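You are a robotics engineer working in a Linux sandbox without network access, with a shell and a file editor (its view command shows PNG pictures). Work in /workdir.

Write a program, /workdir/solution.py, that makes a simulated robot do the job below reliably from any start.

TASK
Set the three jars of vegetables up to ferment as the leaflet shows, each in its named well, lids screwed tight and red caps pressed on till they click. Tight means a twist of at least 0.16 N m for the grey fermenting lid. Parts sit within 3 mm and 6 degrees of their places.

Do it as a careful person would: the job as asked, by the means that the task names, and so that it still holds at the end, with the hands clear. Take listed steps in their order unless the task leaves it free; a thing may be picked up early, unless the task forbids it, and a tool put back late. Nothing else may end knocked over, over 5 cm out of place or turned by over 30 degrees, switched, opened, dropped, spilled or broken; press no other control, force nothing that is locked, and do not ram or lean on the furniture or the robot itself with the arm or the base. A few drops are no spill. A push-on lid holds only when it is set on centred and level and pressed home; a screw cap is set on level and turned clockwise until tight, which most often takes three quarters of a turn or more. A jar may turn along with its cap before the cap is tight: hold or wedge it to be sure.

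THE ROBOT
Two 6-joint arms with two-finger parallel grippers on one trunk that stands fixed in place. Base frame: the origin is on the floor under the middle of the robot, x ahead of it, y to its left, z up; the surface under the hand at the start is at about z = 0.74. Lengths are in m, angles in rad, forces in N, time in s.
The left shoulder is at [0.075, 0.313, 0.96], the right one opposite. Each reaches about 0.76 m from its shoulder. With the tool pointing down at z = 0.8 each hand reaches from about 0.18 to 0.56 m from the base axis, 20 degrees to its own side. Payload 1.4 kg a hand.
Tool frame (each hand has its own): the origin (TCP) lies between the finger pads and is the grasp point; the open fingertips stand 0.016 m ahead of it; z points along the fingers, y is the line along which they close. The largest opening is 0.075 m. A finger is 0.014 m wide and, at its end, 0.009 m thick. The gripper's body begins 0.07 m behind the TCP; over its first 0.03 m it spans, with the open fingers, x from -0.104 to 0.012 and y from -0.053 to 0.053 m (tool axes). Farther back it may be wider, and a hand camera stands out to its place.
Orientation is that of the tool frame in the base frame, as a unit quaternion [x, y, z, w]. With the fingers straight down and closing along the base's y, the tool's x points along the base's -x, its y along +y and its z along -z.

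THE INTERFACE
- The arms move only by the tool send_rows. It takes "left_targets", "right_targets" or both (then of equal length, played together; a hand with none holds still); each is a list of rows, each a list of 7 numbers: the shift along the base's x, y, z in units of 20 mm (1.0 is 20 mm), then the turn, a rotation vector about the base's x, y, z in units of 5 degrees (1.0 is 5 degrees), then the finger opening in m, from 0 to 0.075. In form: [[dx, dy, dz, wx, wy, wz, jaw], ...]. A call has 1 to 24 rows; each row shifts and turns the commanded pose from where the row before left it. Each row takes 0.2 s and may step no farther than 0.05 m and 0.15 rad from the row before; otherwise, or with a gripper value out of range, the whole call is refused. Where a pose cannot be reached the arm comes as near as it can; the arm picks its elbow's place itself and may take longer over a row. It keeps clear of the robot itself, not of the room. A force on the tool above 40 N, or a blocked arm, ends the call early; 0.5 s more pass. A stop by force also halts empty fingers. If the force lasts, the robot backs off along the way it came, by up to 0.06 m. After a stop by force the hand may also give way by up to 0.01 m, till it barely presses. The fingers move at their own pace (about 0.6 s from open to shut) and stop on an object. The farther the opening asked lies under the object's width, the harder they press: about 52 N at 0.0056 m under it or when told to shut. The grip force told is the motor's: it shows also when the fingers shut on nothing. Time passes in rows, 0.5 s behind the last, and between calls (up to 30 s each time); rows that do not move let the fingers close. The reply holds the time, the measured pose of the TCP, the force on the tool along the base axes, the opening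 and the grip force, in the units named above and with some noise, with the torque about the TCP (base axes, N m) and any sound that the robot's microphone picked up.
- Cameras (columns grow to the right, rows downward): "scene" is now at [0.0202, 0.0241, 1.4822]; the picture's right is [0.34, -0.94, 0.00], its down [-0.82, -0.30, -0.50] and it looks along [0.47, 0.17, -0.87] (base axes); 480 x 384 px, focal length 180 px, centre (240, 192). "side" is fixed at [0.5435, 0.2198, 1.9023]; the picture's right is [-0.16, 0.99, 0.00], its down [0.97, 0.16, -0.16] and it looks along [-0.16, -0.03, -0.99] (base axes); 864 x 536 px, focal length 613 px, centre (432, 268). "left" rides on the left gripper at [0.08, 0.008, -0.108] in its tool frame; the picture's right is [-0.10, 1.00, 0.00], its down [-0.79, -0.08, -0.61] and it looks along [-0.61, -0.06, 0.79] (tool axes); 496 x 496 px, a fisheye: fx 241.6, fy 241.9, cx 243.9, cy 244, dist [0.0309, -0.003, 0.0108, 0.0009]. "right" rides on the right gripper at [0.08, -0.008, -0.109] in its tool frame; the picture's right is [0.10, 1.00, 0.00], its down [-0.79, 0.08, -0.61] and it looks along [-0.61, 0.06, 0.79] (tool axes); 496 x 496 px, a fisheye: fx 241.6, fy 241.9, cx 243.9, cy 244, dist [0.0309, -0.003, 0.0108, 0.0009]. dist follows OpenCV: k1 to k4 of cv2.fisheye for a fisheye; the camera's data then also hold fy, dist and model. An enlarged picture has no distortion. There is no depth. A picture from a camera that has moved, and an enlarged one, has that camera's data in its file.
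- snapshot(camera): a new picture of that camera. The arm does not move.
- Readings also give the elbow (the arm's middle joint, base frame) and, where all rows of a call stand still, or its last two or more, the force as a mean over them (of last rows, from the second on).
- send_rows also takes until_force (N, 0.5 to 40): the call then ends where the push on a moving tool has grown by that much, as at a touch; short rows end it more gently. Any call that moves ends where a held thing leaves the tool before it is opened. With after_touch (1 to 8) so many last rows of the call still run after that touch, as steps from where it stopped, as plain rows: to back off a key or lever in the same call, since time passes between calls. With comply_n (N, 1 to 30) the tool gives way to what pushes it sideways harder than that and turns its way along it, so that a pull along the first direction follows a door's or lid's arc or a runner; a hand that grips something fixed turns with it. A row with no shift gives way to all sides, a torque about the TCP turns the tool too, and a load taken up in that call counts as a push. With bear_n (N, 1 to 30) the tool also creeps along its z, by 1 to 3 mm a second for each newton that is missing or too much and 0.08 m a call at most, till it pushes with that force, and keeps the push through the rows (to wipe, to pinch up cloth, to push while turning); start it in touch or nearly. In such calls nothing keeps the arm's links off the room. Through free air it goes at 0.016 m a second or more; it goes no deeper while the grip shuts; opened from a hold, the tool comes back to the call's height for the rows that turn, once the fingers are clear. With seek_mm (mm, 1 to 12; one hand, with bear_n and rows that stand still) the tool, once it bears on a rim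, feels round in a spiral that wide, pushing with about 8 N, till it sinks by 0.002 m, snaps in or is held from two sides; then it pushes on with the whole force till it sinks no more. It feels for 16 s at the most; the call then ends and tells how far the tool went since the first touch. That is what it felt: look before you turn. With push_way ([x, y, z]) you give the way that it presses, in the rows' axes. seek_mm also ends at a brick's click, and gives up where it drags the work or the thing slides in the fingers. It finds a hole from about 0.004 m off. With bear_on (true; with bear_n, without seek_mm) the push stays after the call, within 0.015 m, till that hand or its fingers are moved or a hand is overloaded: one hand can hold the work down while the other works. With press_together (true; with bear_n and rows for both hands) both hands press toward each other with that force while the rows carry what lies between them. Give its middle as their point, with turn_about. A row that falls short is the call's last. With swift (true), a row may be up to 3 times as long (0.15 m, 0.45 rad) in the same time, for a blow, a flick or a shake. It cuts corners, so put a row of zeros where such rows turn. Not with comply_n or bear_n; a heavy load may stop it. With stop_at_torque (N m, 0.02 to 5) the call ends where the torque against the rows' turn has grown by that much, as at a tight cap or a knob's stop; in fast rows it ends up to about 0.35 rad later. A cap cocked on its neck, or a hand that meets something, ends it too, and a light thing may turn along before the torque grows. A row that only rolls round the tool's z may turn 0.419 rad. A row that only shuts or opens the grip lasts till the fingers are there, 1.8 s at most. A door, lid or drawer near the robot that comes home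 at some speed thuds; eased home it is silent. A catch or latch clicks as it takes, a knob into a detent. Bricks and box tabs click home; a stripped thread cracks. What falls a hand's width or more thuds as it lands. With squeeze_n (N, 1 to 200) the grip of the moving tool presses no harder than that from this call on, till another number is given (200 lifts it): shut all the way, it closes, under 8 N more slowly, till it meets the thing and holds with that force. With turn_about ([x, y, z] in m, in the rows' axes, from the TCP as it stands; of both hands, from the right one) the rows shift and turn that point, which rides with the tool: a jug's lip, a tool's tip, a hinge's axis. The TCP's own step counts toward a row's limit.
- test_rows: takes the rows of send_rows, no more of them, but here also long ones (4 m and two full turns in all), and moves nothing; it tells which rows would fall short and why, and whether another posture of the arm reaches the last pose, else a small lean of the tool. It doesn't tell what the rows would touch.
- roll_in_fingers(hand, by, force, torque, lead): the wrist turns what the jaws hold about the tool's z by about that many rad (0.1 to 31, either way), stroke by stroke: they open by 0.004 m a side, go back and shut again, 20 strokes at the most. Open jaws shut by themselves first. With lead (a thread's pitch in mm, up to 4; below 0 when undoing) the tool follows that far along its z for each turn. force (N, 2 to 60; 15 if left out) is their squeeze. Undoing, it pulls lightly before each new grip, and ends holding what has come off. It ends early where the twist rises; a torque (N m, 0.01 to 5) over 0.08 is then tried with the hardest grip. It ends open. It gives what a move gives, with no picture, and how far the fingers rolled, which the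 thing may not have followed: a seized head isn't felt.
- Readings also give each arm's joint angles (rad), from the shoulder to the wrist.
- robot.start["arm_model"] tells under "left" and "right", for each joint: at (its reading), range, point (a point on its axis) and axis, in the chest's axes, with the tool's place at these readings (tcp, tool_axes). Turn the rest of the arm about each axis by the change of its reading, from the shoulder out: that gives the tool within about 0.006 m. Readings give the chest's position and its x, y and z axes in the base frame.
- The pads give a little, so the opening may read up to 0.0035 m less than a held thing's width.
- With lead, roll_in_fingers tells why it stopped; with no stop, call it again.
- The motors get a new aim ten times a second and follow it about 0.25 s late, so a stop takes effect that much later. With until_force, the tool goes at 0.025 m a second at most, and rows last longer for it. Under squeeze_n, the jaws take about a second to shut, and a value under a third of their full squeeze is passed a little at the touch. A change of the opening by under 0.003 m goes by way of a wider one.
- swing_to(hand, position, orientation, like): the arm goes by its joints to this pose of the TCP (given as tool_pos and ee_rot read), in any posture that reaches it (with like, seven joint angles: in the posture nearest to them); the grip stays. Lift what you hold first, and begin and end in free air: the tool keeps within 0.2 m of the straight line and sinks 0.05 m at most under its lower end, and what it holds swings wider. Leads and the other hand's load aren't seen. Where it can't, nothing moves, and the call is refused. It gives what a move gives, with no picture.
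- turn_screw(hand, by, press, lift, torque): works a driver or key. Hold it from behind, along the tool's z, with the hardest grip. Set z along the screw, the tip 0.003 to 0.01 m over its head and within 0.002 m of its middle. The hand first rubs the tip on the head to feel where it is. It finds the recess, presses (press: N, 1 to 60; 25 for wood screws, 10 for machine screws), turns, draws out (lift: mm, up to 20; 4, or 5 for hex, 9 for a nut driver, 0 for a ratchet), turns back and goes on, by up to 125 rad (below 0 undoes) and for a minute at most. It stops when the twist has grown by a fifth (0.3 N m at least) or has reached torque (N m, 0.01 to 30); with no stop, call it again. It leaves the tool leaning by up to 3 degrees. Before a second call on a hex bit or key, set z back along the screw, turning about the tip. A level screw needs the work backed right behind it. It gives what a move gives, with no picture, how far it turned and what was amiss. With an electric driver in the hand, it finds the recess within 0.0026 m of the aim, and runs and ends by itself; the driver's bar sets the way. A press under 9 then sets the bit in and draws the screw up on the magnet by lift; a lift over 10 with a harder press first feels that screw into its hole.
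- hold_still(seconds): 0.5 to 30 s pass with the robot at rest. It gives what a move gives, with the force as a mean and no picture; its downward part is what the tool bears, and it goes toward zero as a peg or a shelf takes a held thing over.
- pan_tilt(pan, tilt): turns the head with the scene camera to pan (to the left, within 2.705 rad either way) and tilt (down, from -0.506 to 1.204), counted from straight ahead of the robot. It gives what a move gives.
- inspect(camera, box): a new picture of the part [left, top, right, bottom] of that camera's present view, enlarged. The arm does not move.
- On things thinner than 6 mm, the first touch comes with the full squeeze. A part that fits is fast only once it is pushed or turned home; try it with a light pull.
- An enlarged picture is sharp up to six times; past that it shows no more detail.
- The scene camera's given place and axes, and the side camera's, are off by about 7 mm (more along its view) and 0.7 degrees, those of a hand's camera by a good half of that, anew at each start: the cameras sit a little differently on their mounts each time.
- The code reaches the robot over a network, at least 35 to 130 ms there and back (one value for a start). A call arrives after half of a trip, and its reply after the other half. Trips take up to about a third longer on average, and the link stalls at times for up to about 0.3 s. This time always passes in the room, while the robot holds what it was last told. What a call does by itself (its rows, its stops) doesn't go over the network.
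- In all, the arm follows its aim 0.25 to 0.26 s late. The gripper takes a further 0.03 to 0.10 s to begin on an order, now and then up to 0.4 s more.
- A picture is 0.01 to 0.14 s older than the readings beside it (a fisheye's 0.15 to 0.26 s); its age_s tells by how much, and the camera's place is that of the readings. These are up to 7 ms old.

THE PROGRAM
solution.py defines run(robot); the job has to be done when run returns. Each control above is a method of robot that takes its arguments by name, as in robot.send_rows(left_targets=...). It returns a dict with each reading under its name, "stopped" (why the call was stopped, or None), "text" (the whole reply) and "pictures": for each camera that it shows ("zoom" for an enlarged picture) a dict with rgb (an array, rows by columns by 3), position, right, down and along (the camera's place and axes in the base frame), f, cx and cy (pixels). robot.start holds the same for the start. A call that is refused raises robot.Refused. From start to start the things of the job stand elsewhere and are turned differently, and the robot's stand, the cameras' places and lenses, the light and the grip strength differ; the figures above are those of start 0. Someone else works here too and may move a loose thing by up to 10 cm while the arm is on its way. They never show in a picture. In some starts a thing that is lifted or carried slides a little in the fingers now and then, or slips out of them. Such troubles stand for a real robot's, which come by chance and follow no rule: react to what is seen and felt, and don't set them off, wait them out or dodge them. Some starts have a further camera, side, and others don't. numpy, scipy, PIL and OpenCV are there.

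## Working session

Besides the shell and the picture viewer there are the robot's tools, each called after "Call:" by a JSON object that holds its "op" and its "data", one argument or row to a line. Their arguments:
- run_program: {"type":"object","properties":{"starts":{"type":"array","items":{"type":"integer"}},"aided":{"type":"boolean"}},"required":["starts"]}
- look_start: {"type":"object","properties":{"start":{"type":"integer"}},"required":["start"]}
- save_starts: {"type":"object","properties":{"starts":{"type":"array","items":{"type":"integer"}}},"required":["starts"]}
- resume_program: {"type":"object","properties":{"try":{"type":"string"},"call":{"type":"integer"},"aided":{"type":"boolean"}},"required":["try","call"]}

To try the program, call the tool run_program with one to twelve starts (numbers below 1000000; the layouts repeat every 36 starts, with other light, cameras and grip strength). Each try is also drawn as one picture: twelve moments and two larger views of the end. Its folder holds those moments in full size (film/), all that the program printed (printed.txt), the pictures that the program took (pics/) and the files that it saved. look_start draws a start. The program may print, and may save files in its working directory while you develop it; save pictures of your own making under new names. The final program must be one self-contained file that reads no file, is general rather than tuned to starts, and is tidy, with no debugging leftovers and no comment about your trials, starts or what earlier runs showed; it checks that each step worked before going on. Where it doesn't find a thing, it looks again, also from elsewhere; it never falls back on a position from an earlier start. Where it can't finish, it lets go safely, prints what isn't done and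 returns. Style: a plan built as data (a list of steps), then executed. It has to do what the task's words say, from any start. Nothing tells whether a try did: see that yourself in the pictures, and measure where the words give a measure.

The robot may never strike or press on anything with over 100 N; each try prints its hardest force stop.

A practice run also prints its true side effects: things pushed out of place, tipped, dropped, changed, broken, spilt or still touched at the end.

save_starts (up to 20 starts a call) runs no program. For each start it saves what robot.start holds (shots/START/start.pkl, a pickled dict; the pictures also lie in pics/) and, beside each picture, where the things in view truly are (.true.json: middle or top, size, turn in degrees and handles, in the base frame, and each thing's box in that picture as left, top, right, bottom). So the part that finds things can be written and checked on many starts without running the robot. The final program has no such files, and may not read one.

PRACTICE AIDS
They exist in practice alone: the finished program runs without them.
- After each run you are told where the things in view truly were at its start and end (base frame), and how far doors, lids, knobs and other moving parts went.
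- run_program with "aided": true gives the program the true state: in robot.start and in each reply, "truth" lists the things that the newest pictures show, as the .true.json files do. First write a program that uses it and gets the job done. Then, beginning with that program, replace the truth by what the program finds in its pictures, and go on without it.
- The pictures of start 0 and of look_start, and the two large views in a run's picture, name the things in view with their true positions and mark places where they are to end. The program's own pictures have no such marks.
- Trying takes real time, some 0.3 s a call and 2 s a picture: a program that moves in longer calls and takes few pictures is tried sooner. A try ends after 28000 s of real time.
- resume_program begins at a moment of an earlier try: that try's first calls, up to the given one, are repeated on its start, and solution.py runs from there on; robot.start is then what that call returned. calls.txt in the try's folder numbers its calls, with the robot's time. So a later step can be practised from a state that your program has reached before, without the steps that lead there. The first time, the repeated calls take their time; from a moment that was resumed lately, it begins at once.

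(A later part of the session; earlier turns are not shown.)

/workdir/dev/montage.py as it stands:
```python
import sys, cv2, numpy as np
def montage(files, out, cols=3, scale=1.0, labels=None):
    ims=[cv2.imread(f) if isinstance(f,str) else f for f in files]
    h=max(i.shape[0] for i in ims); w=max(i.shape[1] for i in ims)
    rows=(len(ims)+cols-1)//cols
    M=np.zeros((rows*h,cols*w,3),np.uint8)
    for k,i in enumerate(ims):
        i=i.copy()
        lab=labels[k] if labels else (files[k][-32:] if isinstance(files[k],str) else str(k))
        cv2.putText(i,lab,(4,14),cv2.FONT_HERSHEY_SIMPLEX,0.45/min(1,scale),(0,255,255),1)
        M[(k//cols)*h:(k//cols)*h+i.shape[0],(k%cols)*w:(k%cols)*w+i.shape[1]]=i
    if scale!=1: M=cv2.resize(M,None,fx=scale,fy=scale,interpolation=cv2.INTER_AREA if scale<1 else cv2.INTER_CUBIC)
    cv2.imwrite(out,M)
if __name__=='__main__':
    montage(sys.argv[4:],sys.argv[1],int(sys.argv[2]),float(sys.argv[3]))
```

View /workdir/dev/m.png

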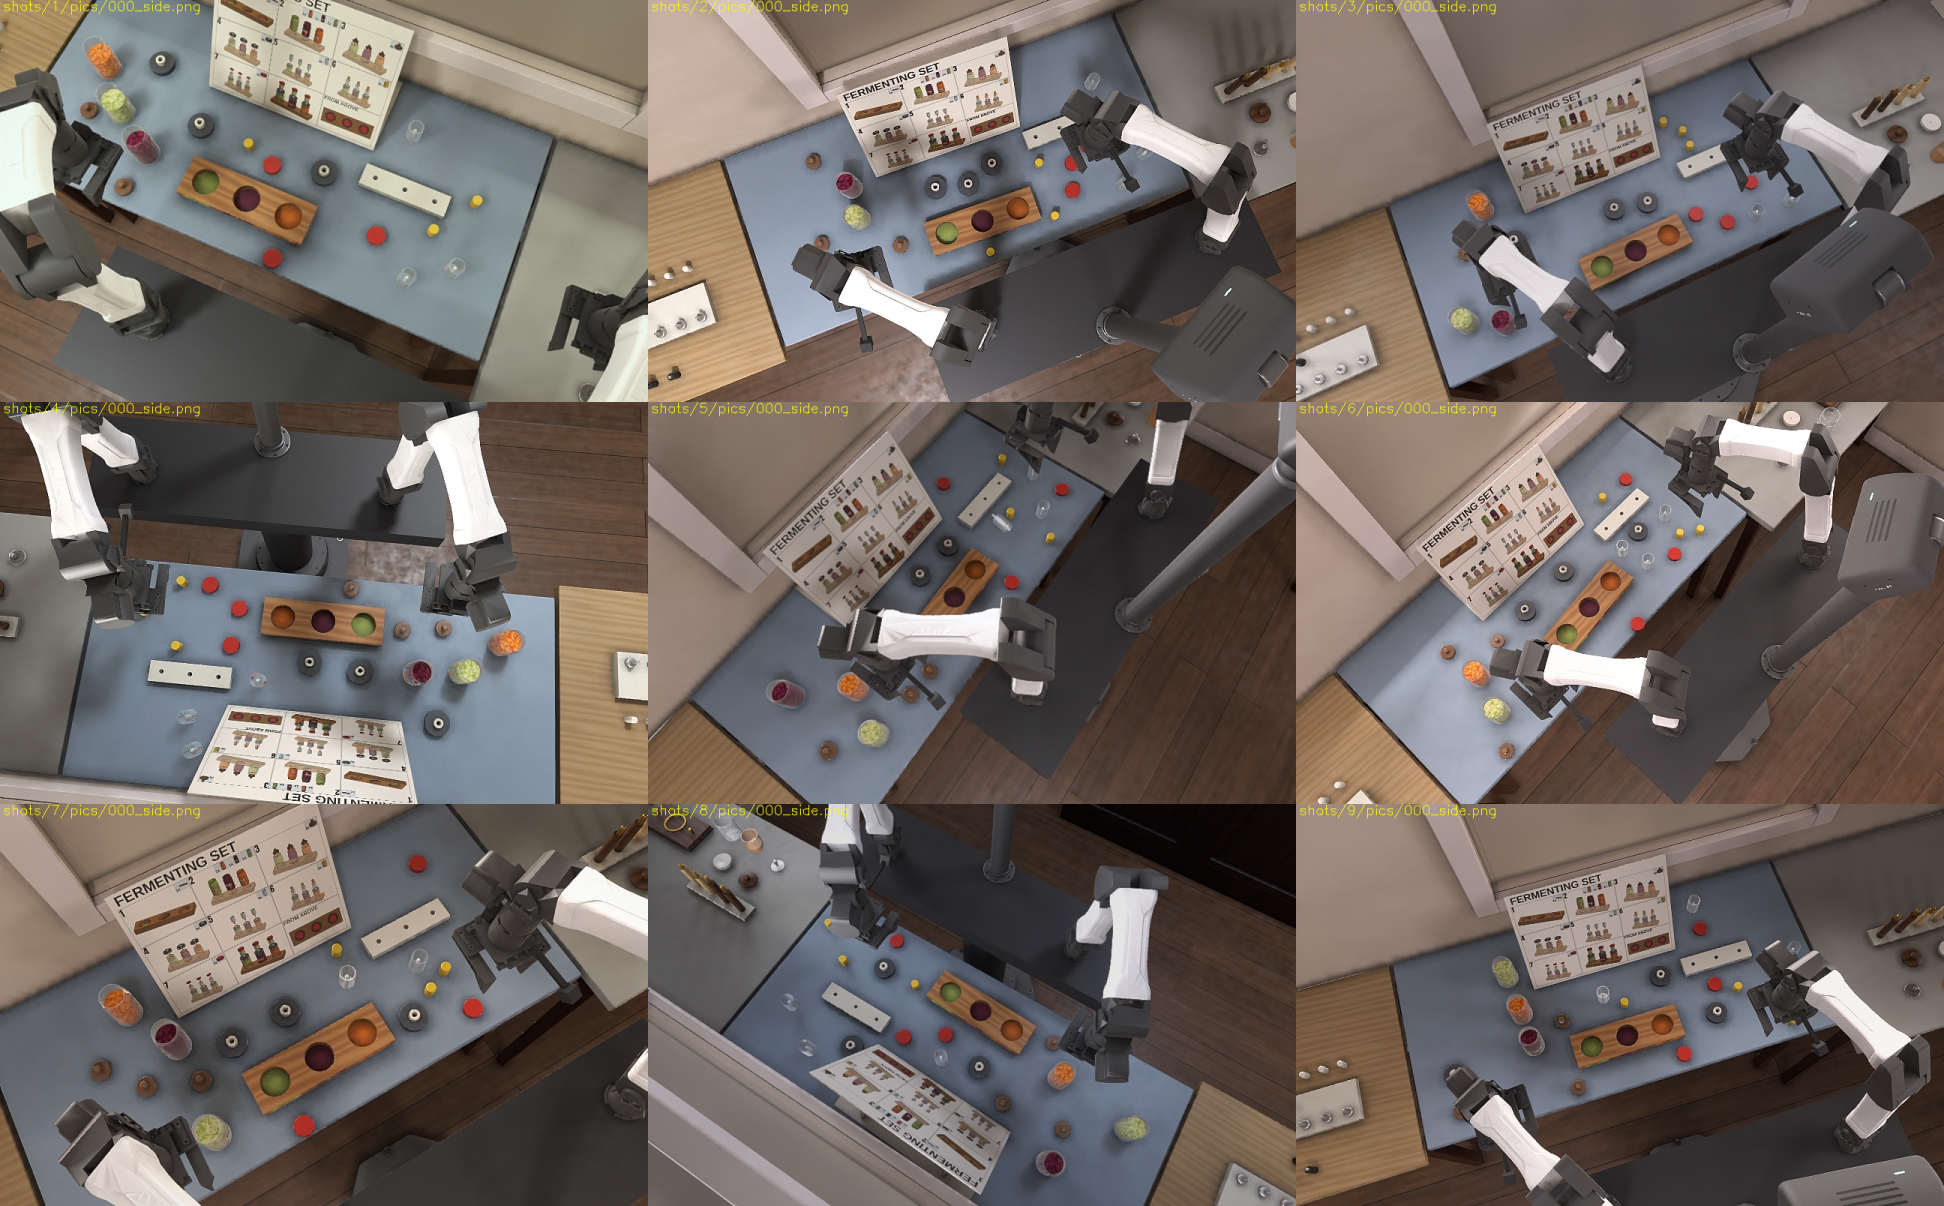

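```bash
cd /workdir; python3 dev/montage.py dev/m.png 3 0.75 $(for i in 10 11 12 13 14 15 16 17 0; do echo shots/$i/pics/000_side.png; done)
cat > dev/truth.py <<'EOF'
import json,glob
def truth(i):
    out={}
    for f in glob.glob(f'/workdir/shots/{i}/pics/*.true.json'):
        for t in json.load(open(f))['things']:
            out[(t['name'],tuple(t['centre']))]=t
    return [out[k] for k in sorted(out)]
if __name__=='__main__':
    import collections, numpy as np
    D=collections.defaultdict(list)
    for i in range(18):
        T=truth(i)
        print(i,len(T),[ (t['centre'],t['yaw']) for t in T if 'stand' in t['name']],[(t['name'],t['centre'],t['tilt'],t['size']) for t in T if t['tilt']>1])
        for t in T: D[t['name']].append(t['centre']+t['size'])
    for k,v in D.items():
        v=np.array(v);print(k,len(v),v.min(0),v.max(0))
EOF
python3 dev/truth.py
```

```text
0 16 [([0.338, 0.232, 0.754], -90.0)] []
1 16 [([0.37, 0.265, 0.754], -90.0)] []
2 16 [([0.317, 0.197, 0.754], -92.0)] []
3 16 [([0.317, 0.125, 0.754], -89.0)] []
4 16 [([0.37, 0.165, 0.754], -90.0)] []
5 16 [([0.359, 0.192, 0.754], -89.0)] [('clear airlock', [0.395, -0.081, 0.757], 91, [0.034, 0.034, 0.068])]
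6 16 [([0.442, 0.196, 0.754], -85.0)] []
7 16 [([0.42, 0.115, 0.754], -90.0)] []
8 16 [([0.313, 0.157, 0.754], 88.0)] []
9 16 [([0.482, 0.117, 0.754], -89.0)] []
10 16 [([0.315, 0.06, 0.754], -93.0)] []
11 16 [([0.389, 0.22, 0.754], -95.0)] []
12 16 [([0.397, 0.183, 0.754], -69.0)] []
13 16 [([0.416, 0.222, 0.754], -90.0)] []
14 16 [([0.377, 0.15, 0.754], -92.0)] []
15 16 [([0.424, 0.257, 0.754], -92.0)] []
16 16 [([0.434, 0.221, 0.754], -90.0)] []
17 16 [([0.396, 0.301, 0.754], -83.0)] []
beet jar 18 [0.283 0.162 0.792 0.058 0.058 0.105] [0.59  0.641 0.792 0.058 0.058 0.105]
carrot jar 18 [0.257 0.354 0.792 0.058 0.058 0.105] [0.763 0.713 0.792 0.058 0.058 0.105]
clear airlock 54 [ 0.264 -0.415  0.757  0.034  0.034  0.068] [0.797 0.147 0.774 0.034 0.034 0.068]
fermenting jar stand 18 [0.313 0.06  0.754 0.3   0.092 0.028] [0.482 0.301 0.754 0.3   0.092 0.028]
grey fermenting lid 36 [ 0.342 -0.147  0.754  0.06   0.06   0.028] [0.783 0.603 0.754 0.06  0.06  0.028]
kraut jar 18 [0.3   0.363 0.792 0.058 0.058 0.105] [0.748 0.7   0.792 0.058 0.058 0.105]
red airlock cap 18 [ 0.262 -0.301  0.746  0.041  0.041  0.012] [0.733 0.251 0.746 0.041 0.041 0.012]
stoneware weight 54 [0.248 0.154 0.755 0.041 0.041 0.03 ] [0.647 0.72  0.755 0.041 0.041 0.03 ]
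yellow airlock float 54 [ 0.234 -0.377  0.755  0.021  0.021  0.03 ] [0.661 0.318 0.755 0.021 0.021 0.03 ]
```

View /workdir/dev/m.png

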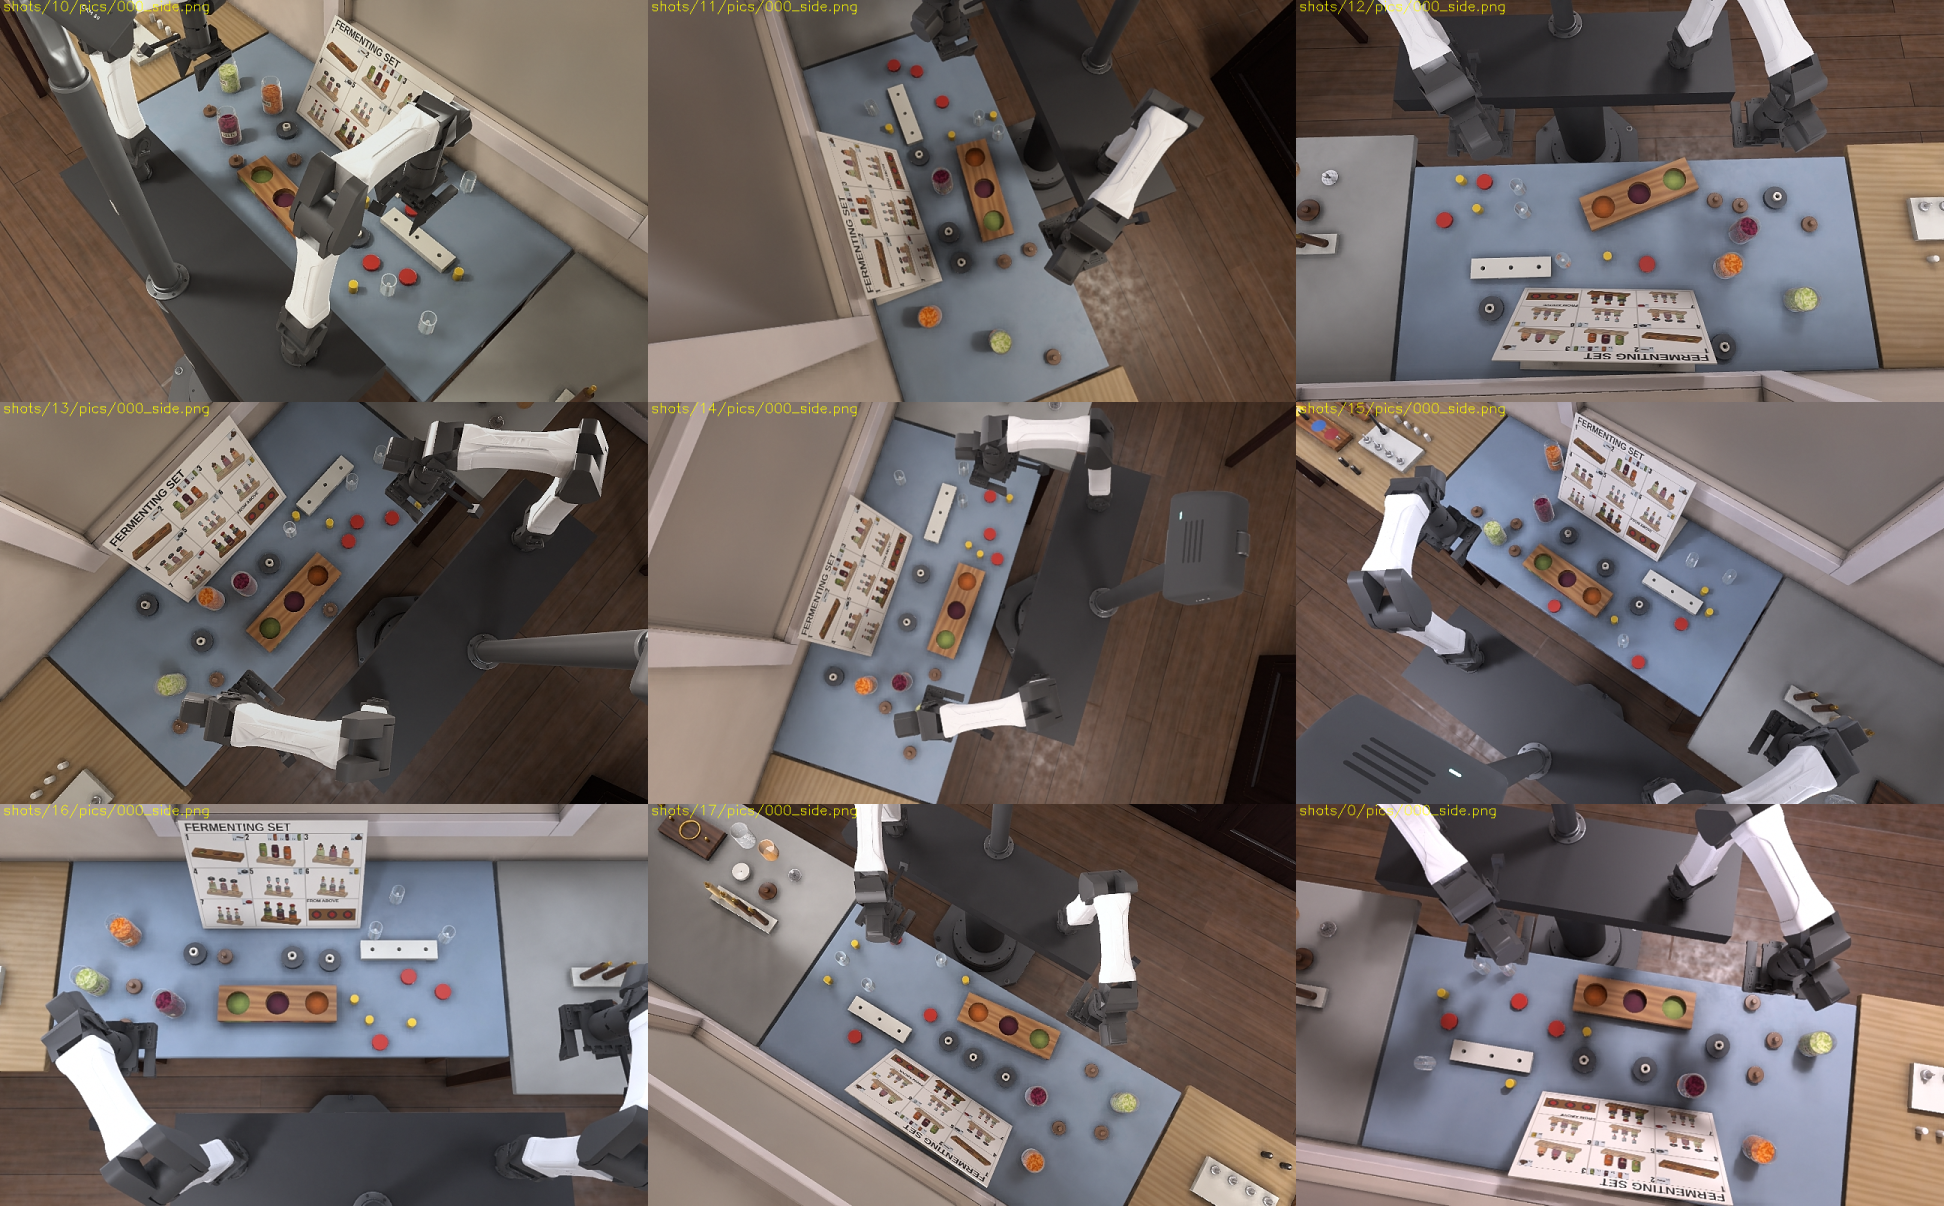

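```bash
cd /workdir; cat > dev/kin0.py <<'EOF'
import pickle, numpy as np
from scipy.spatial.transform import Rotation as Rot
np.set_printoptions(precision=4,suppress=True,linewidth=160)
def fk(m,q):
    R=np.eye(3);t=np.zeros(3)
    pts=[];axs=[]
    for k in range(7):
        a=np.array(m['axis'][k]);p=np.array(m['point'][k])
        pts.append(R@p+t);axs.append(R@a)
        if not a.any(): continue
        Rk=Rot.from_rotvec(a/np.linalg.norm(a)*(q[k]-m['at'][k])).as_matrix()
        t=t+R@(p-Rk@p);R=R@Rk
    return R@np.array(m['tcp'])+t,R@np.array(m['tool_axes']).T,np.array(pts),np.array(axs)
if __name__=='__main__':
  for i in (0,1,2):
    s=pickle.load(open(f'/workdir/shots/{i}/start.pkl','rb'))
    for h in('left','right'):
        m=s['arm_model'][h]
        p,R,pts,axs=fk(m,[0,0,0,np.pi/2,0,np.pi/2,0])
        if i==0: print(h,p,'\n',R,'\n',pts,'\n',axs)
        else: print(h,p)
  from truth import truth
  for i in range(18):
    T=truth(i)
    out=[]
    for t in T:
        c=np.array(t['centre'][:2]);dl=np.linalg.norm(c-[.06,.3]);dr=np.linalg.norm(c-[.06,-.3])
        if 'stand' in t['name']:
            u=np.array([np.cos(np.radians(t['yaw'])),np.sin(np.radians(t['yaw']))])
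            print(i,'wells L',[round(float(np.linalg.norm(c+k*.1*u-[.06,.3])),2) for k in(-1,0,1)],'R',[round(float(np.linalg.norm(c+k*.1*u-[.06,-.3])),2) for k in(-1,0,1)],end=' ')
        elif min(dl,dr)>.53: out.append((t['name'].split()[-1],c.tolist(),round(float(dl),2),round(float(dr),2)))
    print(out)
EOF
cd dev; python3 kin0.py
```

```text
left [0.5653 0.3    0.2801] 
 [[ 0.0001  0.0001  1.    ]
 [-0.      1.     -0.0001]
 [-1.     -0.      0.    ]] 
 [[ 0.06    0.3    -0.0409]
 [ 0.08    0.2999  0.    ]
 [ 0.08    0.2999  0.    ]
 [ 0.08    0.3     0.264 ]
 [ 0.325   0.2999  0.324 ]
 [ 0.399   0.3     0.3636]
 [ 0.4343  0.3     0.324 ]] 
 [[ 0.      0.     -1.    ]
 [ 0.0001  0.9999  0.    ]
 [ 0.      0.      0.    ]
 [ 0.0001  0.9999  0.    ]
 [ 0.0001  0.9999 -0.    ]
 [-0.0001  0.      0.9999]
 [-1.      0.0001 -0.    ]]
right [ 0.5653 -0.3     0.2801] 
 [[ 0.0001  0.      1.    ]
 [ 0.      1.      0.    ]
 [-1.      0.      0.0001]] 
 [[ 0.06   -0.3    -0.0409]
 [ 0.08   -0.3     0.    ]
 [ 0.08   -0.3     0.    ]
 [ 0.08   -0.3     0.264 ]
 [ 0.325  -0.3     0.324 ]
 [ 0.3989 -0.3     0.3635]
 [ 0.4343 -0.3     0.3241]] 
 [[ 0.      0.      1.    ]
 [-0.0001  1.      0.    ]
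 [ 0.      0.      0.    ]
 [-0.0001  1.     -0.    ]
 [-0.0001  1.      0.    ]
 [ 0.0001  0.     -1.    ]
 [ 1.      0.      0.0001]]
left [0.5653 0.3    0.2801]
right [ 0.5652 -0.3     0.28  ]
left [0.5653 0.3    0.28  ]
right [ 0.5653 -0.2999  0.2801]
0 wells L [0.28, 0.29, 0.32] R [0.69, 0.6, 0.51] [('jar', [0.642, 0.575], 0.64, 1.05), ('float', [0.588, -0.035], 0.63, 0.59)]
1 wells L [0.32, 0.31, 0.34] R [0.73, 0.64, 0.56] [('jar', [0.539, 0.713], 0.63, 1.12), ('airlock', [0.657, -0.016], 0.68, 0.66), ('lid', [0.601, 0.603], 0.62, 1.05), ('weight', [0.424, 0.702], 0.54, 1.07)]
2 wells L [0.26, 0.28, 0.32] R [0.65, 0.56, 0.47] [('weight', [0.64, 0.567], 0.64, 1.04)]
3 wells L [0.27, 0.31, 0.38] R [0.58, 0.5, 0.42] [('jar', [0.607, 0.459], 0.57, 0.94), ('float', [0.591, -0.159], 0.7, 0.55), ('float', [0.642, -0.121], 0.72, 0.61)]
4 wells L [0.31, 0.34, 0.39] R [0.64, 0.56, 0.48] [('airlock', [0.529, 0.026], 0.54, 0.57), ('airlock', [0.628, -0.128], 0.71, 0.59), ('airlock', [0.7, -0.105], 0.76, 0.67), ('lid', [0.588, 0.46], 0.55, 0.93)]
5 wells L [0.3, 0.32, 0.37] R [0.66, 0.58, 0.49] [('jar', [0.53, 0.641], 0.58, 1.05)]
6 wells L [0.37, 0.4, 0.44] R [0.7, 0.63, 0.56] [('lid', [0.58, 0.161], 0.54, 0.69), ('weight', [0.647, 0.553], 0.64, 1.04), ('float', [0.661, -0.096], 0.72, 0.63)]
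7 wells L [0.37, 0.4, 0.46] R [0.63, 0.55, 0.48] [('jar', [0.59, 0.352], 0.53, 0.84), ('jar', [0.706, 0.41], 0.66, 0.96), ('airlock', [0.533, -0.016], 0.57, 0.55), ('weight', [0.619, 0.507], 0.6, 0.98), ('float', [0.607, -0.035], 0.64, 0.61)]
8 wells L [0.35, 0.29, 0.26] R [0.44, 0.52, 0.61] [('jar', [0.563, 0.501], 0.54, 0.95), ('airlock', [0.641, -0.174], 0.75, 0.59)]
9 wells L [0.43, 0.46, 0.51] R [0.67, 0.59, 0.53] [('jar', [0.632, 0.375], 0.58, 0.88), ('airlock', [0.607, 0.147], 0.57, 0.71), ('airlock', [0.797, -0.182], 0.88, 0.75), ('lid', [0.518, 0.586], 0.54, 1.0), ('jar', [0.748, 0.387], 0.69, 0.97), ('cap', [0.733, -0.185], 0.83, 0.68), ('float', [0.576, 0.096], 0.55, 0.65)]
10 wells L [0.3, 0.35, 0.42] R [0.53, 0.44, 0.36] [('airlock', [0.687, -0.229], 0.82, 0.63)]
11 wells L [0.34, 0.34, 0.37] R [0.71, 0.62, 0.53] [('jar', [0.654, 0.504], 0.63, 1.0), ('airlock', [0.618, -0.135], 0.71, 0.58), ('jar', [0.502, 0.629], 0.55, 1.03), ('float', [0.591, -0.064], 0.64, 0.58)]
12 wells L [0.3, 0.36, 0.43] R [0.65, 0.59, 0.54] [('jar', [0.593, 0.394], 0.54, 0.88), ('airlock', [0.569, -0.011], 0.6, 0.59), ('lid', [0.783, 0.373], 0.73, 0.99), ('jar', [0.678, 0.562], 0.67, 1.06), ('weight', [0.487, 0.622], 0.53, 1.02), ('float', [0.558, 0.098], 0.54, 0.64)]
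13 wells L [0.36, 0.36, 0.4] R [0.72, 0.63, 0.55] [('jar', [0.591, 0.37], 0.54, 0.85), ('airlock', [0.559, 0.079], 0.55, 0.63), ('lid', [0.723, 0.507], 0.69, 1.04), ('jar', [0.509, 0.611], 0.55, 1.02), ('float', [0.581, 0.032], 0.59, 0.62)]
14 wells L [0.32, 0.35, 0.4] R [0.64, 0.55, 0.47] [('jar', [0.571, 0.462], 0.54, 0.92), ('airlock', [0.689, -0.208], 0.81, 0.64), ('lid', [0.682, 0.471], 0.65, 0.99)]
15 wells L [0.37, 0.37, 0.39] R [0.75, 0.67, 0.58] [('jar', [0.576, 0.465], 0.54, 0.92), ('jar', [0.763, 0.562], 0.75, 1.11), ('airlock', [0.697, -0.043], 0.72, 0.69), ('airlock', [0.713, -0.17], 0.8, 0.67), ('weight', [0.452, 0.669], 0.54, 1.05), ('float', [0.585, -0.177], 0.71, 0.54), ('float', [0.639, -0.129], 0.72, 0.6)]
16 wells L [0.37, 0.38, 0.41] R [0.72, 0.64, 0.56] [('jar', [0.62, 0.616], 0.64, 1.07), ('airlock', [0.61, -0.215], 0.75, 0.56), ('airlock', [0.621, -0.03], 0.65, 0.62), ('airlock', [0.721, -0.09], 0.77, 0.69), ('lid', [0.572, 0.441], 0.53, 0.9), ('jar', [0.486, 0.688], 0.58, 1.08)]
17 wells L [0.34, 0.34, 0.36] R [0.77, 0.69, 0.61] [('jar', [0.697, 0.555], 0.69, 1.07), ('jar', [0.421, 0.7], 0.54, 1.06), ('weight', [0.527, 0.694], 0.61, 1.1), ('weight', [0.579, 0.58], 0.59, 1.02)]
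```

```bash
cd /workdir
cat > solution.py <<'EOF'
import numpy as np, os, time, sys
from scipy.spatial.transform import Rotation as Rot
def move(robot,r,hand,pos,R=None,jaw=0.075):
    p=np.array(r[hand+'_tool_pos']);R0=Rot.from_quat(r[hand+'_ee_rot'])
    w=(Rot.from_matrix(R)*R0.inv()).as_rotvec() if R is not None else np.zeros(3)
    d=np.array(pos)-p
    n=int(max(2,np.ceil(np.linalg.norm(d)/.03),np.ceil(np.linalg.norm(w)/.1)))
    rows=[list(d/n/.02)+list(w/n/np.radians(5))+[jaw]]*n
    t=time.time()
    r=robot.send_rows(**{hand+'_targets':rows})
    print(time.time()-t,r['text'],list(r['pictures']))
    return r
def ori(az,tilt):
    return (Rot.from_euler('z',az)*Rot.from_euler('y',-tilt)).as_matrix()@np.diag([-1,1,-1.])
def run(robot):
    print(os.getcwd(),os.path.exists('/workdir/dev'),os.cpu_count(),sys.version)
    import cv2,scipy; print(cv2.__version__,scipy.__version__,np.__version__)
    r=robot.start
    r=move(robot,r,'right',[0.33,-0.13,0.86],ori(0.5,0.0))
    t=time.time();r=robot.snapshot(camera='right');print(time.time()-t,r['text'],r.keys())
    t=time.time();r=robot.inspect(camera='right',box=[150,130,350,330]);print(time.time()-t,r['text'],{k:v for k,v in r['pictures']['zoom'].items() if k!='rgb'})
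    r=robot.hold_still(seconds=0.5)
    r=move(robot,r,'right',[0.54,-0.245,0.86],ori(0.1,0.6))
    r=move(robot,r,'right',[0.56,-0.243,0.80],ori(0.1,0.6))
    robot.snapshot(camera='right')
    robot.inspect(camera='right',box=[150,130,350,330])
    robot.inspect(camera='scene',box=[300,170,400,250])
    robot.snapshot(camera='side')
EOF
```

```text
(no output)
```

Call:
{"op": "run_program", "data": {
  "starts": [0]
}}

```text
start 0: the program ran to its end; ended at 7 s after 10 calls; force stops 0; side effects: none; picture: runs/003_start0/film.png
truly, at the start (base frame, m): fermenting jar stand middle [0.338, 0.232, 0.754], turned -90.0 degrees; kraut jar middle [0.372, 0.684, 0.792], turned 65.0 degrees; stoneware weight middle [0.375, 0.594, 0.755], turned 148.0 degrees; clear airlock middle [0.309, -0.095, 0.774], turned 45.0 degrees; yellow airlock float middle [0.397, -0.249, 0.755], turned -13.0 degrees; beet jar middle [0.522, 0.399, 0.792], turned 68.0 degrees; stoneware weight middle [0.289, 0.529, 0.755], turned 125.0 degrees; clear airlock middle [0.316, -0.159, 0.774], turned 129.0 degrees; yellow airlock float middle [0.432, 0.127, 0.755], turned -102.0 degrees; carrot jar middle [0.642, 0.575, 0.792], turned 41.0 degrees; stoneware weight middle [0.468, 0.557, 0.755], turned 64.0 degrees; clear airlock middle [0.573, -0.242, 0.774], turned -21.0 degrees; yellow airlock float middle [0.588, -0.035, 0.755], turned -3.0 degrees; grey fermenting lid middle [0.413, 0.455, 0.754], turned 118.0 degrees; red airlock cap middle [0.383, -0.057, 0.746], turned -39.0 degrees; grey fermenting lid middle [0.499, 0.284, 0.754], turned -137.0 degrees
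truly, at the end (base frame, m): fermenting jar stand middle [0.338, 0.232, 0.754], turned -90.0 degrees; kraut jar middle [0.372, 0.684, 0.792], turned 65.0 degrees; stoneware weight middle [0.375, 0.594, 0.755], turned 148.0 degrees; clear airlock middle [0.309, -0.095, 0.774], turned 45.0 degrees; yellow airlock float middle [0.397, -0.249, 0.755], turned -13.0 degrees; beet jar middle [0.522, 0.399, 0.792], turned 68.0 degrees; stoneware weight middle [0.289, 0.529, 0.755], turned 125.0 degrees; clear airlock middle [0.316, -0.159, 0.774], turned 129.0 degrees; yellow airlock float middle [0.432, 0.127, 0.755], turned -102.0 degrees; carrot jar middle [0.642, 0.575, 0.792], turned 41.0 degrees; stoneware weight middle [0.468, 0.557, 0.755], turned 64.0 degrees; clear airlock middle [0.573, -0.242, 0.774], turned -21.0 degrees; yellow airlock float middle [0.588, -0.035, 0.755], turned -3.0 degrees; grey fermenting lid middle [0.413, 0.455, 0.754], turned 118.0 degrees; red airlock cap middle [0.383, -0.057, 0.746], turned -39.0 degrees; grey fermenting lid middle [0.499, 0.284, 0.754], turned -137.0 degrees
ht_wrist_force: [-0.4, 0.5, -0.2]
right_torque: [-0.01, 0.02, -0.04]
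right_grip_width: 0.0754
right_finger_force: 0.1
right_joint angles: [0.555, 0.429, 0.0, 1.78, 0.944, 1.578, 0.089]
right_elbow: [0.1703, -0.2314, 1.2]
right joints allow a turn about the tool's z of: [2.094, -2.094]
chest position: [-0.0001, -0.0002, 0.9602]
chest axes: [[1.0, 0.0, 0.0], [0.0, 1.0, 0.0], [0.0, 0.0, 1.0]]
head pan, tilt: [0.349, 1.051] []
1.8179526329040527 taken dict_keys(['stopped', 'text', 'taken', 'pictures'])
1.081502914428711 2.18 times; it has an f, cx and cy of its own {'position': array([ 0.2623, -0.1748,  0.9715]), 'right': array([-0.5497,  0.8353, -0.0054]), 'down': array([0.6585, 0.4374, 0.6125]), 'along': array([ 0.514 ,  0.3332, -0.7905]), 'f': 526.5, 'cx': 230.8, 'cy': 286.3, 'age_s': 0.236}
1.7321679592132568 clock: 5.3
left_tool_pos: [0.2367, 0.4917, 0.9844]
left_ee_rot: [-0.005, 1.0, 0.003, -0.004]
left_wrist_force: [0.5, -0.3, -0.1]
left_torque: [0.03, 0.03, -0.01]
left_grip_width: 0.0749
left_finger_force: 0.1
left_joint angles: [-0.71, 0.079, 0.0, 1.728, 1.337, 1.58, -0.702]
left_elbow: [0.0924, 0.3276, 1.2229]
right_tool_pos: [0.5341, -0.2467, 0.8574]
right_ee_rot: [-0.055, 0.957, 0.01, 0.284]
right_wrist_force: [-3.2, -0.6, 0.1]
right_torque: [-0.01, 0.07, 0.03]
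right_grip_width: 0.0754
right_finger_force: 0.1
right_joint angles: [0.117, 0.531, 0.0, 1.709, 0.326, 1.583, -0.002]
right_elbow: [0.2112, -0.2842, 1.189]
right joints allow a turn about the tool's z of: [2.094, -2.094]
chest position: [-0.0001, -0.0002, 0.9602]
chest axes: [[1.0, 0.0, 0.0], [0.0, 1.0, 0.0], [0.0, 0.0, 1.0]]
head pan, tilt: [0.349, 1.051] []
1.2076199054718018 clock: 6.6
left_tool_pos: [0.2367, 0.4917, 0.9844]
left_ee_rot: [-0.005, 1.0, 0.003, -0.004]
left_wrist_force: [-0.2, -0.4, -0.1]
left_torque: [0.01, 0.0, -0.02]
left_grip_width: 0.0749
left_finger_force: 0.0
left_joint angles: [-0.71, 0.079, 0.0, 1.728, 1.337, 1.58, -0.702]
left_elbow: [0.0924, 0.3276, 1.2229]
right_tool_pos: [0.559, -0.2432, 0.7999]
right_ee_rot: [-0.051, 0.954, 0.015, 0.295]
right_wrist_force: [-2.5, 0.1, 0.6]
right_torque: [-0.04, 0.04, 0.0]
right_grip_width: 0.0754
right_finger_force: 0.2
right_joint angles: [0.113, 0.709, 0.0, 1.679, 0.157, 1.576, 0.005]
right_elbow: [0.2482, -0.2795, 1.1599]
right joints allow a turn about the tool's z of: [2.094, -2.094]
chest position: [-0.0001, -0.0002, 0.9602]
chest axes: [[1.0, 0.0, 0.0], [0.0, 1.0, 0.0], [0.0, 0.0, 1.0]]
head pan, tilt: [0.349, 1.051] []
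```

```bash
cd /workdir; head -3 runs/003_start0/printed.txt; cat runs/003_start0/calls.txt | cut -c1-200; ls runs/003_start0/pics; cd runs/003_start0/pics; python3 /workdir/dev/montage.py /workdir/dev/m.png 3 1 $(ls *.png | grep -v ^000 | grep -v side)
```

```text
/workdir/runs/003_start0 True 2 3.13.15 (main, Aug  5 2026, 12:25:43) [GCC 15.3.0]
4.12.0 1.16.1 2.3.5
1.2654640674591064 clock: 1.8
1 1.8 s send_rows
2 1.9 s snapshot
3 2.0 s inspect
4 3.1 s hold_still
5 5.3 s send_rows
6 6.6 s send_rows
7 6.7 s snapshot
8 6.8 s inspect
9 6.9 s inspect
10 7.0 s snapshot
000_left.json
000_left.png
000_right.json
000_right.png
000_scene.json
000_scene.png
000_side.json
000_side.png
002_right.json
002_right.png
003_zoom.json
003_zoom.png
008_right.json
008_right.png
009_zoom.json
009_zoom.png
010_zoom.json
010_zoom.png
011_side.json
011_side.png
```

View /workdir/dev/m.png

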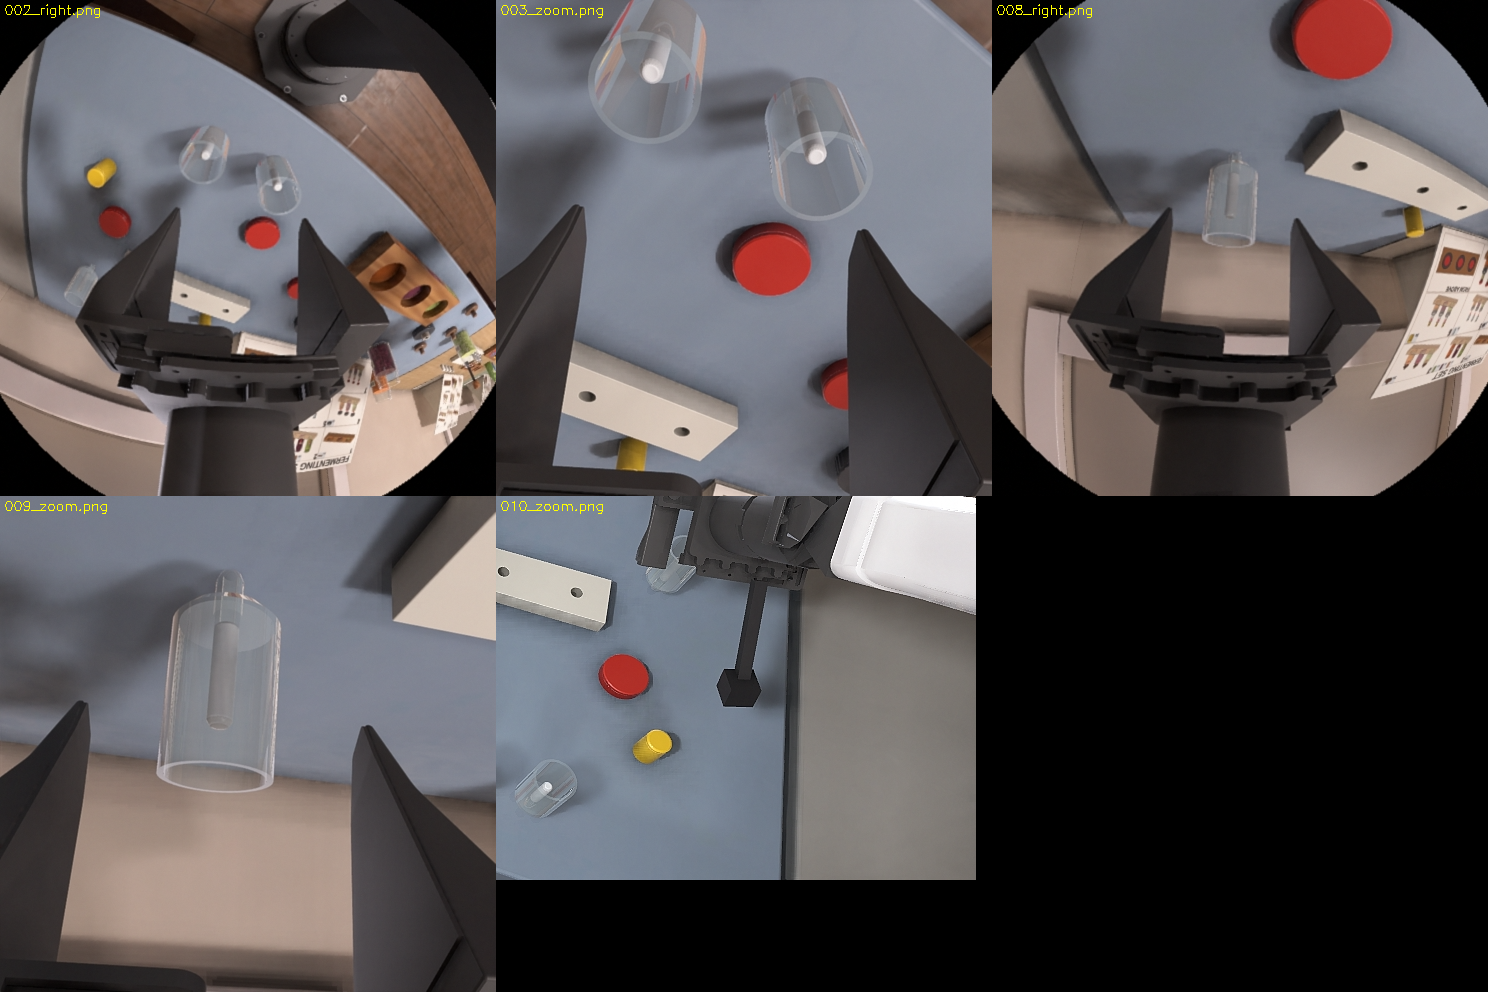

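```bash
cd /workdir
cat > dev/base.py <<'EOF'
import numpy as np, time, pickle
from scipy.spatial.transform import Rotation as Rot
np.set_printoptions(precision=4,suppress=True,linewidth=170)
def ori(az,tilt=0.):
    return (Rot.from_euler('z',az)*Rot.from_euler('y',-tilt)).as_matrix()@np.diag([-1,1,-1.])
SH={'left':np.array([.06,.3,.96]),'right':np.array([.06,-.3,.96])}
LIM=np.array([[-2.58309, 3.01942], [-1.53589, 2.05949], [0.03491, 3.05433], [-1.53589, 1.53589], [0.03491, 3.10669], [-2.05949, 2.05949]])
def ik(hand,p,R):
    s=1 if hand=='right' else -1
    W=p-.1663*R[:,2]-.0439*R[:,0]-SH[hand]
    a=np.arctan2(W[1],W[0]);u=np.array([np.cos(a),np.sin(a),0]);v=np.array([-u[1],u[0],0])
    z=R[:,2];pitch=np.arctan2(-z[2],z@u);yaw=np.arcsin(z@v)
    r=W@u-.02-.074*np.cos(pitch);h=W[2]+.074*np.sin(pitch)
    L1,L2=.264,np.hypot(.245,.06);D=np.hypot(r,h)
    c=(D*D-L1*L1-L2*L2)/(2*L1*L2)
    if abs(c)>1: return None
    e=np.arccos(c);q2=np.arctan2(r,h)-np.arctan2(L2*np.sin(e),L1+L2*np.cos(e))
    q3=e+np.arctan2(.06,.245);q4=pitch-(q2+q3-np.pi/2)
    x0=-np.sin(pitch)*u-np.cos(pitch)*np.array([0,0,1.]);y0=np.cross(z,x0)
    roll=np.arctan2(R[:,0]@y0,R[:,0]@x0)
    return np.array([s*a,q2,q3,q4,np.pi/2-s*yaw,s*roll])
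def ok(hand,p,R,m=.03):
    q=ik(hand,np.array(p),R)
    return q is not None and (q>LIM[:,0]+m).all() and (q<LIM[:,1]-m).all()
class Bot:
    def __init__(s,robot):
        s.robot=robot;s.r=robot.start;s.log=[]
        s.cmd={h:s.pose(h) for h in SH};s.jaw={h:.075 for h in SH}
    def pose(s,h): return np.array(s.r[h+'_tool_pos']),Rot.from_quat(s.r[h+'_ee_rot']).as_matrix()
    def rows(s,h,rows,**k):
        s.r=s.robot.send_rows(**{h+'_targets':[[float(x) for x in r] for r in rows]},**k)
        s.log.append(('move',h,s.cmd[h],{k:v for k,v in s.r.items() if k!='pictures'}))
        if s.r['stopped']: print('STOP',s.r['stopped'])
        return s.r
    def move(s,h,pos,R=None,jaw=None,v=.04,**k):
        p,R0=s.cmd[h]
        if R is None: R=R0
        if jaw is not None: s.jaw[h]=jaw
        w=Rot.from_matrix(R@R0.T).as_rotvec();d=np.array(pos)-p
        n=int(max(1,np.ceil(np.linalg.norm(d)/v),np.ceil(np.linalg.norm(w)/.13)))
        s.cmd[h]=(np.array(pos,float),R)
        rows=[list(d/n/.02)+list(w/n/np.radians(5))+[s.jaw[h]]]*n
        while rows:
            s.rows(h,rows[:24],**k);rows=rows[24:]
        return s.r
    def show(s,h,tag=''):
        p,R=s.pose(h);pc,Rc=s.cmd[h]
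        print(tag,s.r['clock'],'p',p,'err mm',np.round((p-pc)*1e3,1),'deg',np.round(np.degrees(Rot.from_matrix(R@Rc.T).as_rotvec()),2),'F',s.r[h+'_wrist_force'],'T',s.r[h+'_torque'],'w',s.r[h+'_grip_width'],s.r[h+'_finger_force'])
    def snap(s,cam,box=None,tag=''):
        r=s.robot.snapshot(camera=cam) if box is None else s.robot.inspect(camera=cam,box=[float(b) for b in box])
        pic=list(r['pictures'].values())[0]
        s.log.append(('pic',cam,box,tag,pic,{k:v for k,v in s.r.items() if k!='pictures'},r.get('truth')))
        return pic
    def save(s): pickle.dump(s.log,open('log.pkl','wb'))
EOF
cat > solution.py <<'EOF'
import sys; sys.path.insert(0,'/workdir/dev')
from base import *
def run(robot):
    b=Bot(robot);t0=time.time()
    for h in SH: print(ik(h,*b.pose(h)),b.r[h+'_joint angles'])
    h='left'
    b.move(h,[.36,.25,.90],ori(0));b.show(h,'arrive')
    for k in range(2): b.move(h,b.cmd[h][0]);b.show(h,'zero')
    for ax in range(3):
        for st in (1,1,1,1,-1,-1,-1,-1,-1,-1):
            d=np.zeros(3);d[ax]=st*.001
            b.move(h,b.cmd[h][0]+d);b.show(h,f'ax{ax} {st}')
    print('real',time.time()-t0)
    rng=np.random.default_rng(0)
    for h,c in (('left',[.38,.36]),('right',[.40,-.08])):
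        n=0
        while n<14:
            p=np.array([c[0]+rng.uniform(-.1,.12),c[1]+rng.uniform(-.2,.15),rng.uniform(.90,.98)])
            a=np.arctan2(p[1]-SH[h][1],p[0]-.06)
            tilt=rng.choice([0,0,.3,.6])
            R=ori(a+(rng.uniform(-1.5,1.5) if tilt==0 else rng.uniform(-.4,.4)),tilt)
            if not ok(h,p,R,.1): continue
            n+=1
            b.move(h,p,R);b.show(h,'view');b.snap(h)
        b.move(h,[.25,SH[h][1]*1.6,.98],ori(0))
    print('real',time.time()-t0)
    b.save()
EOF
```

```text
(no output)
```

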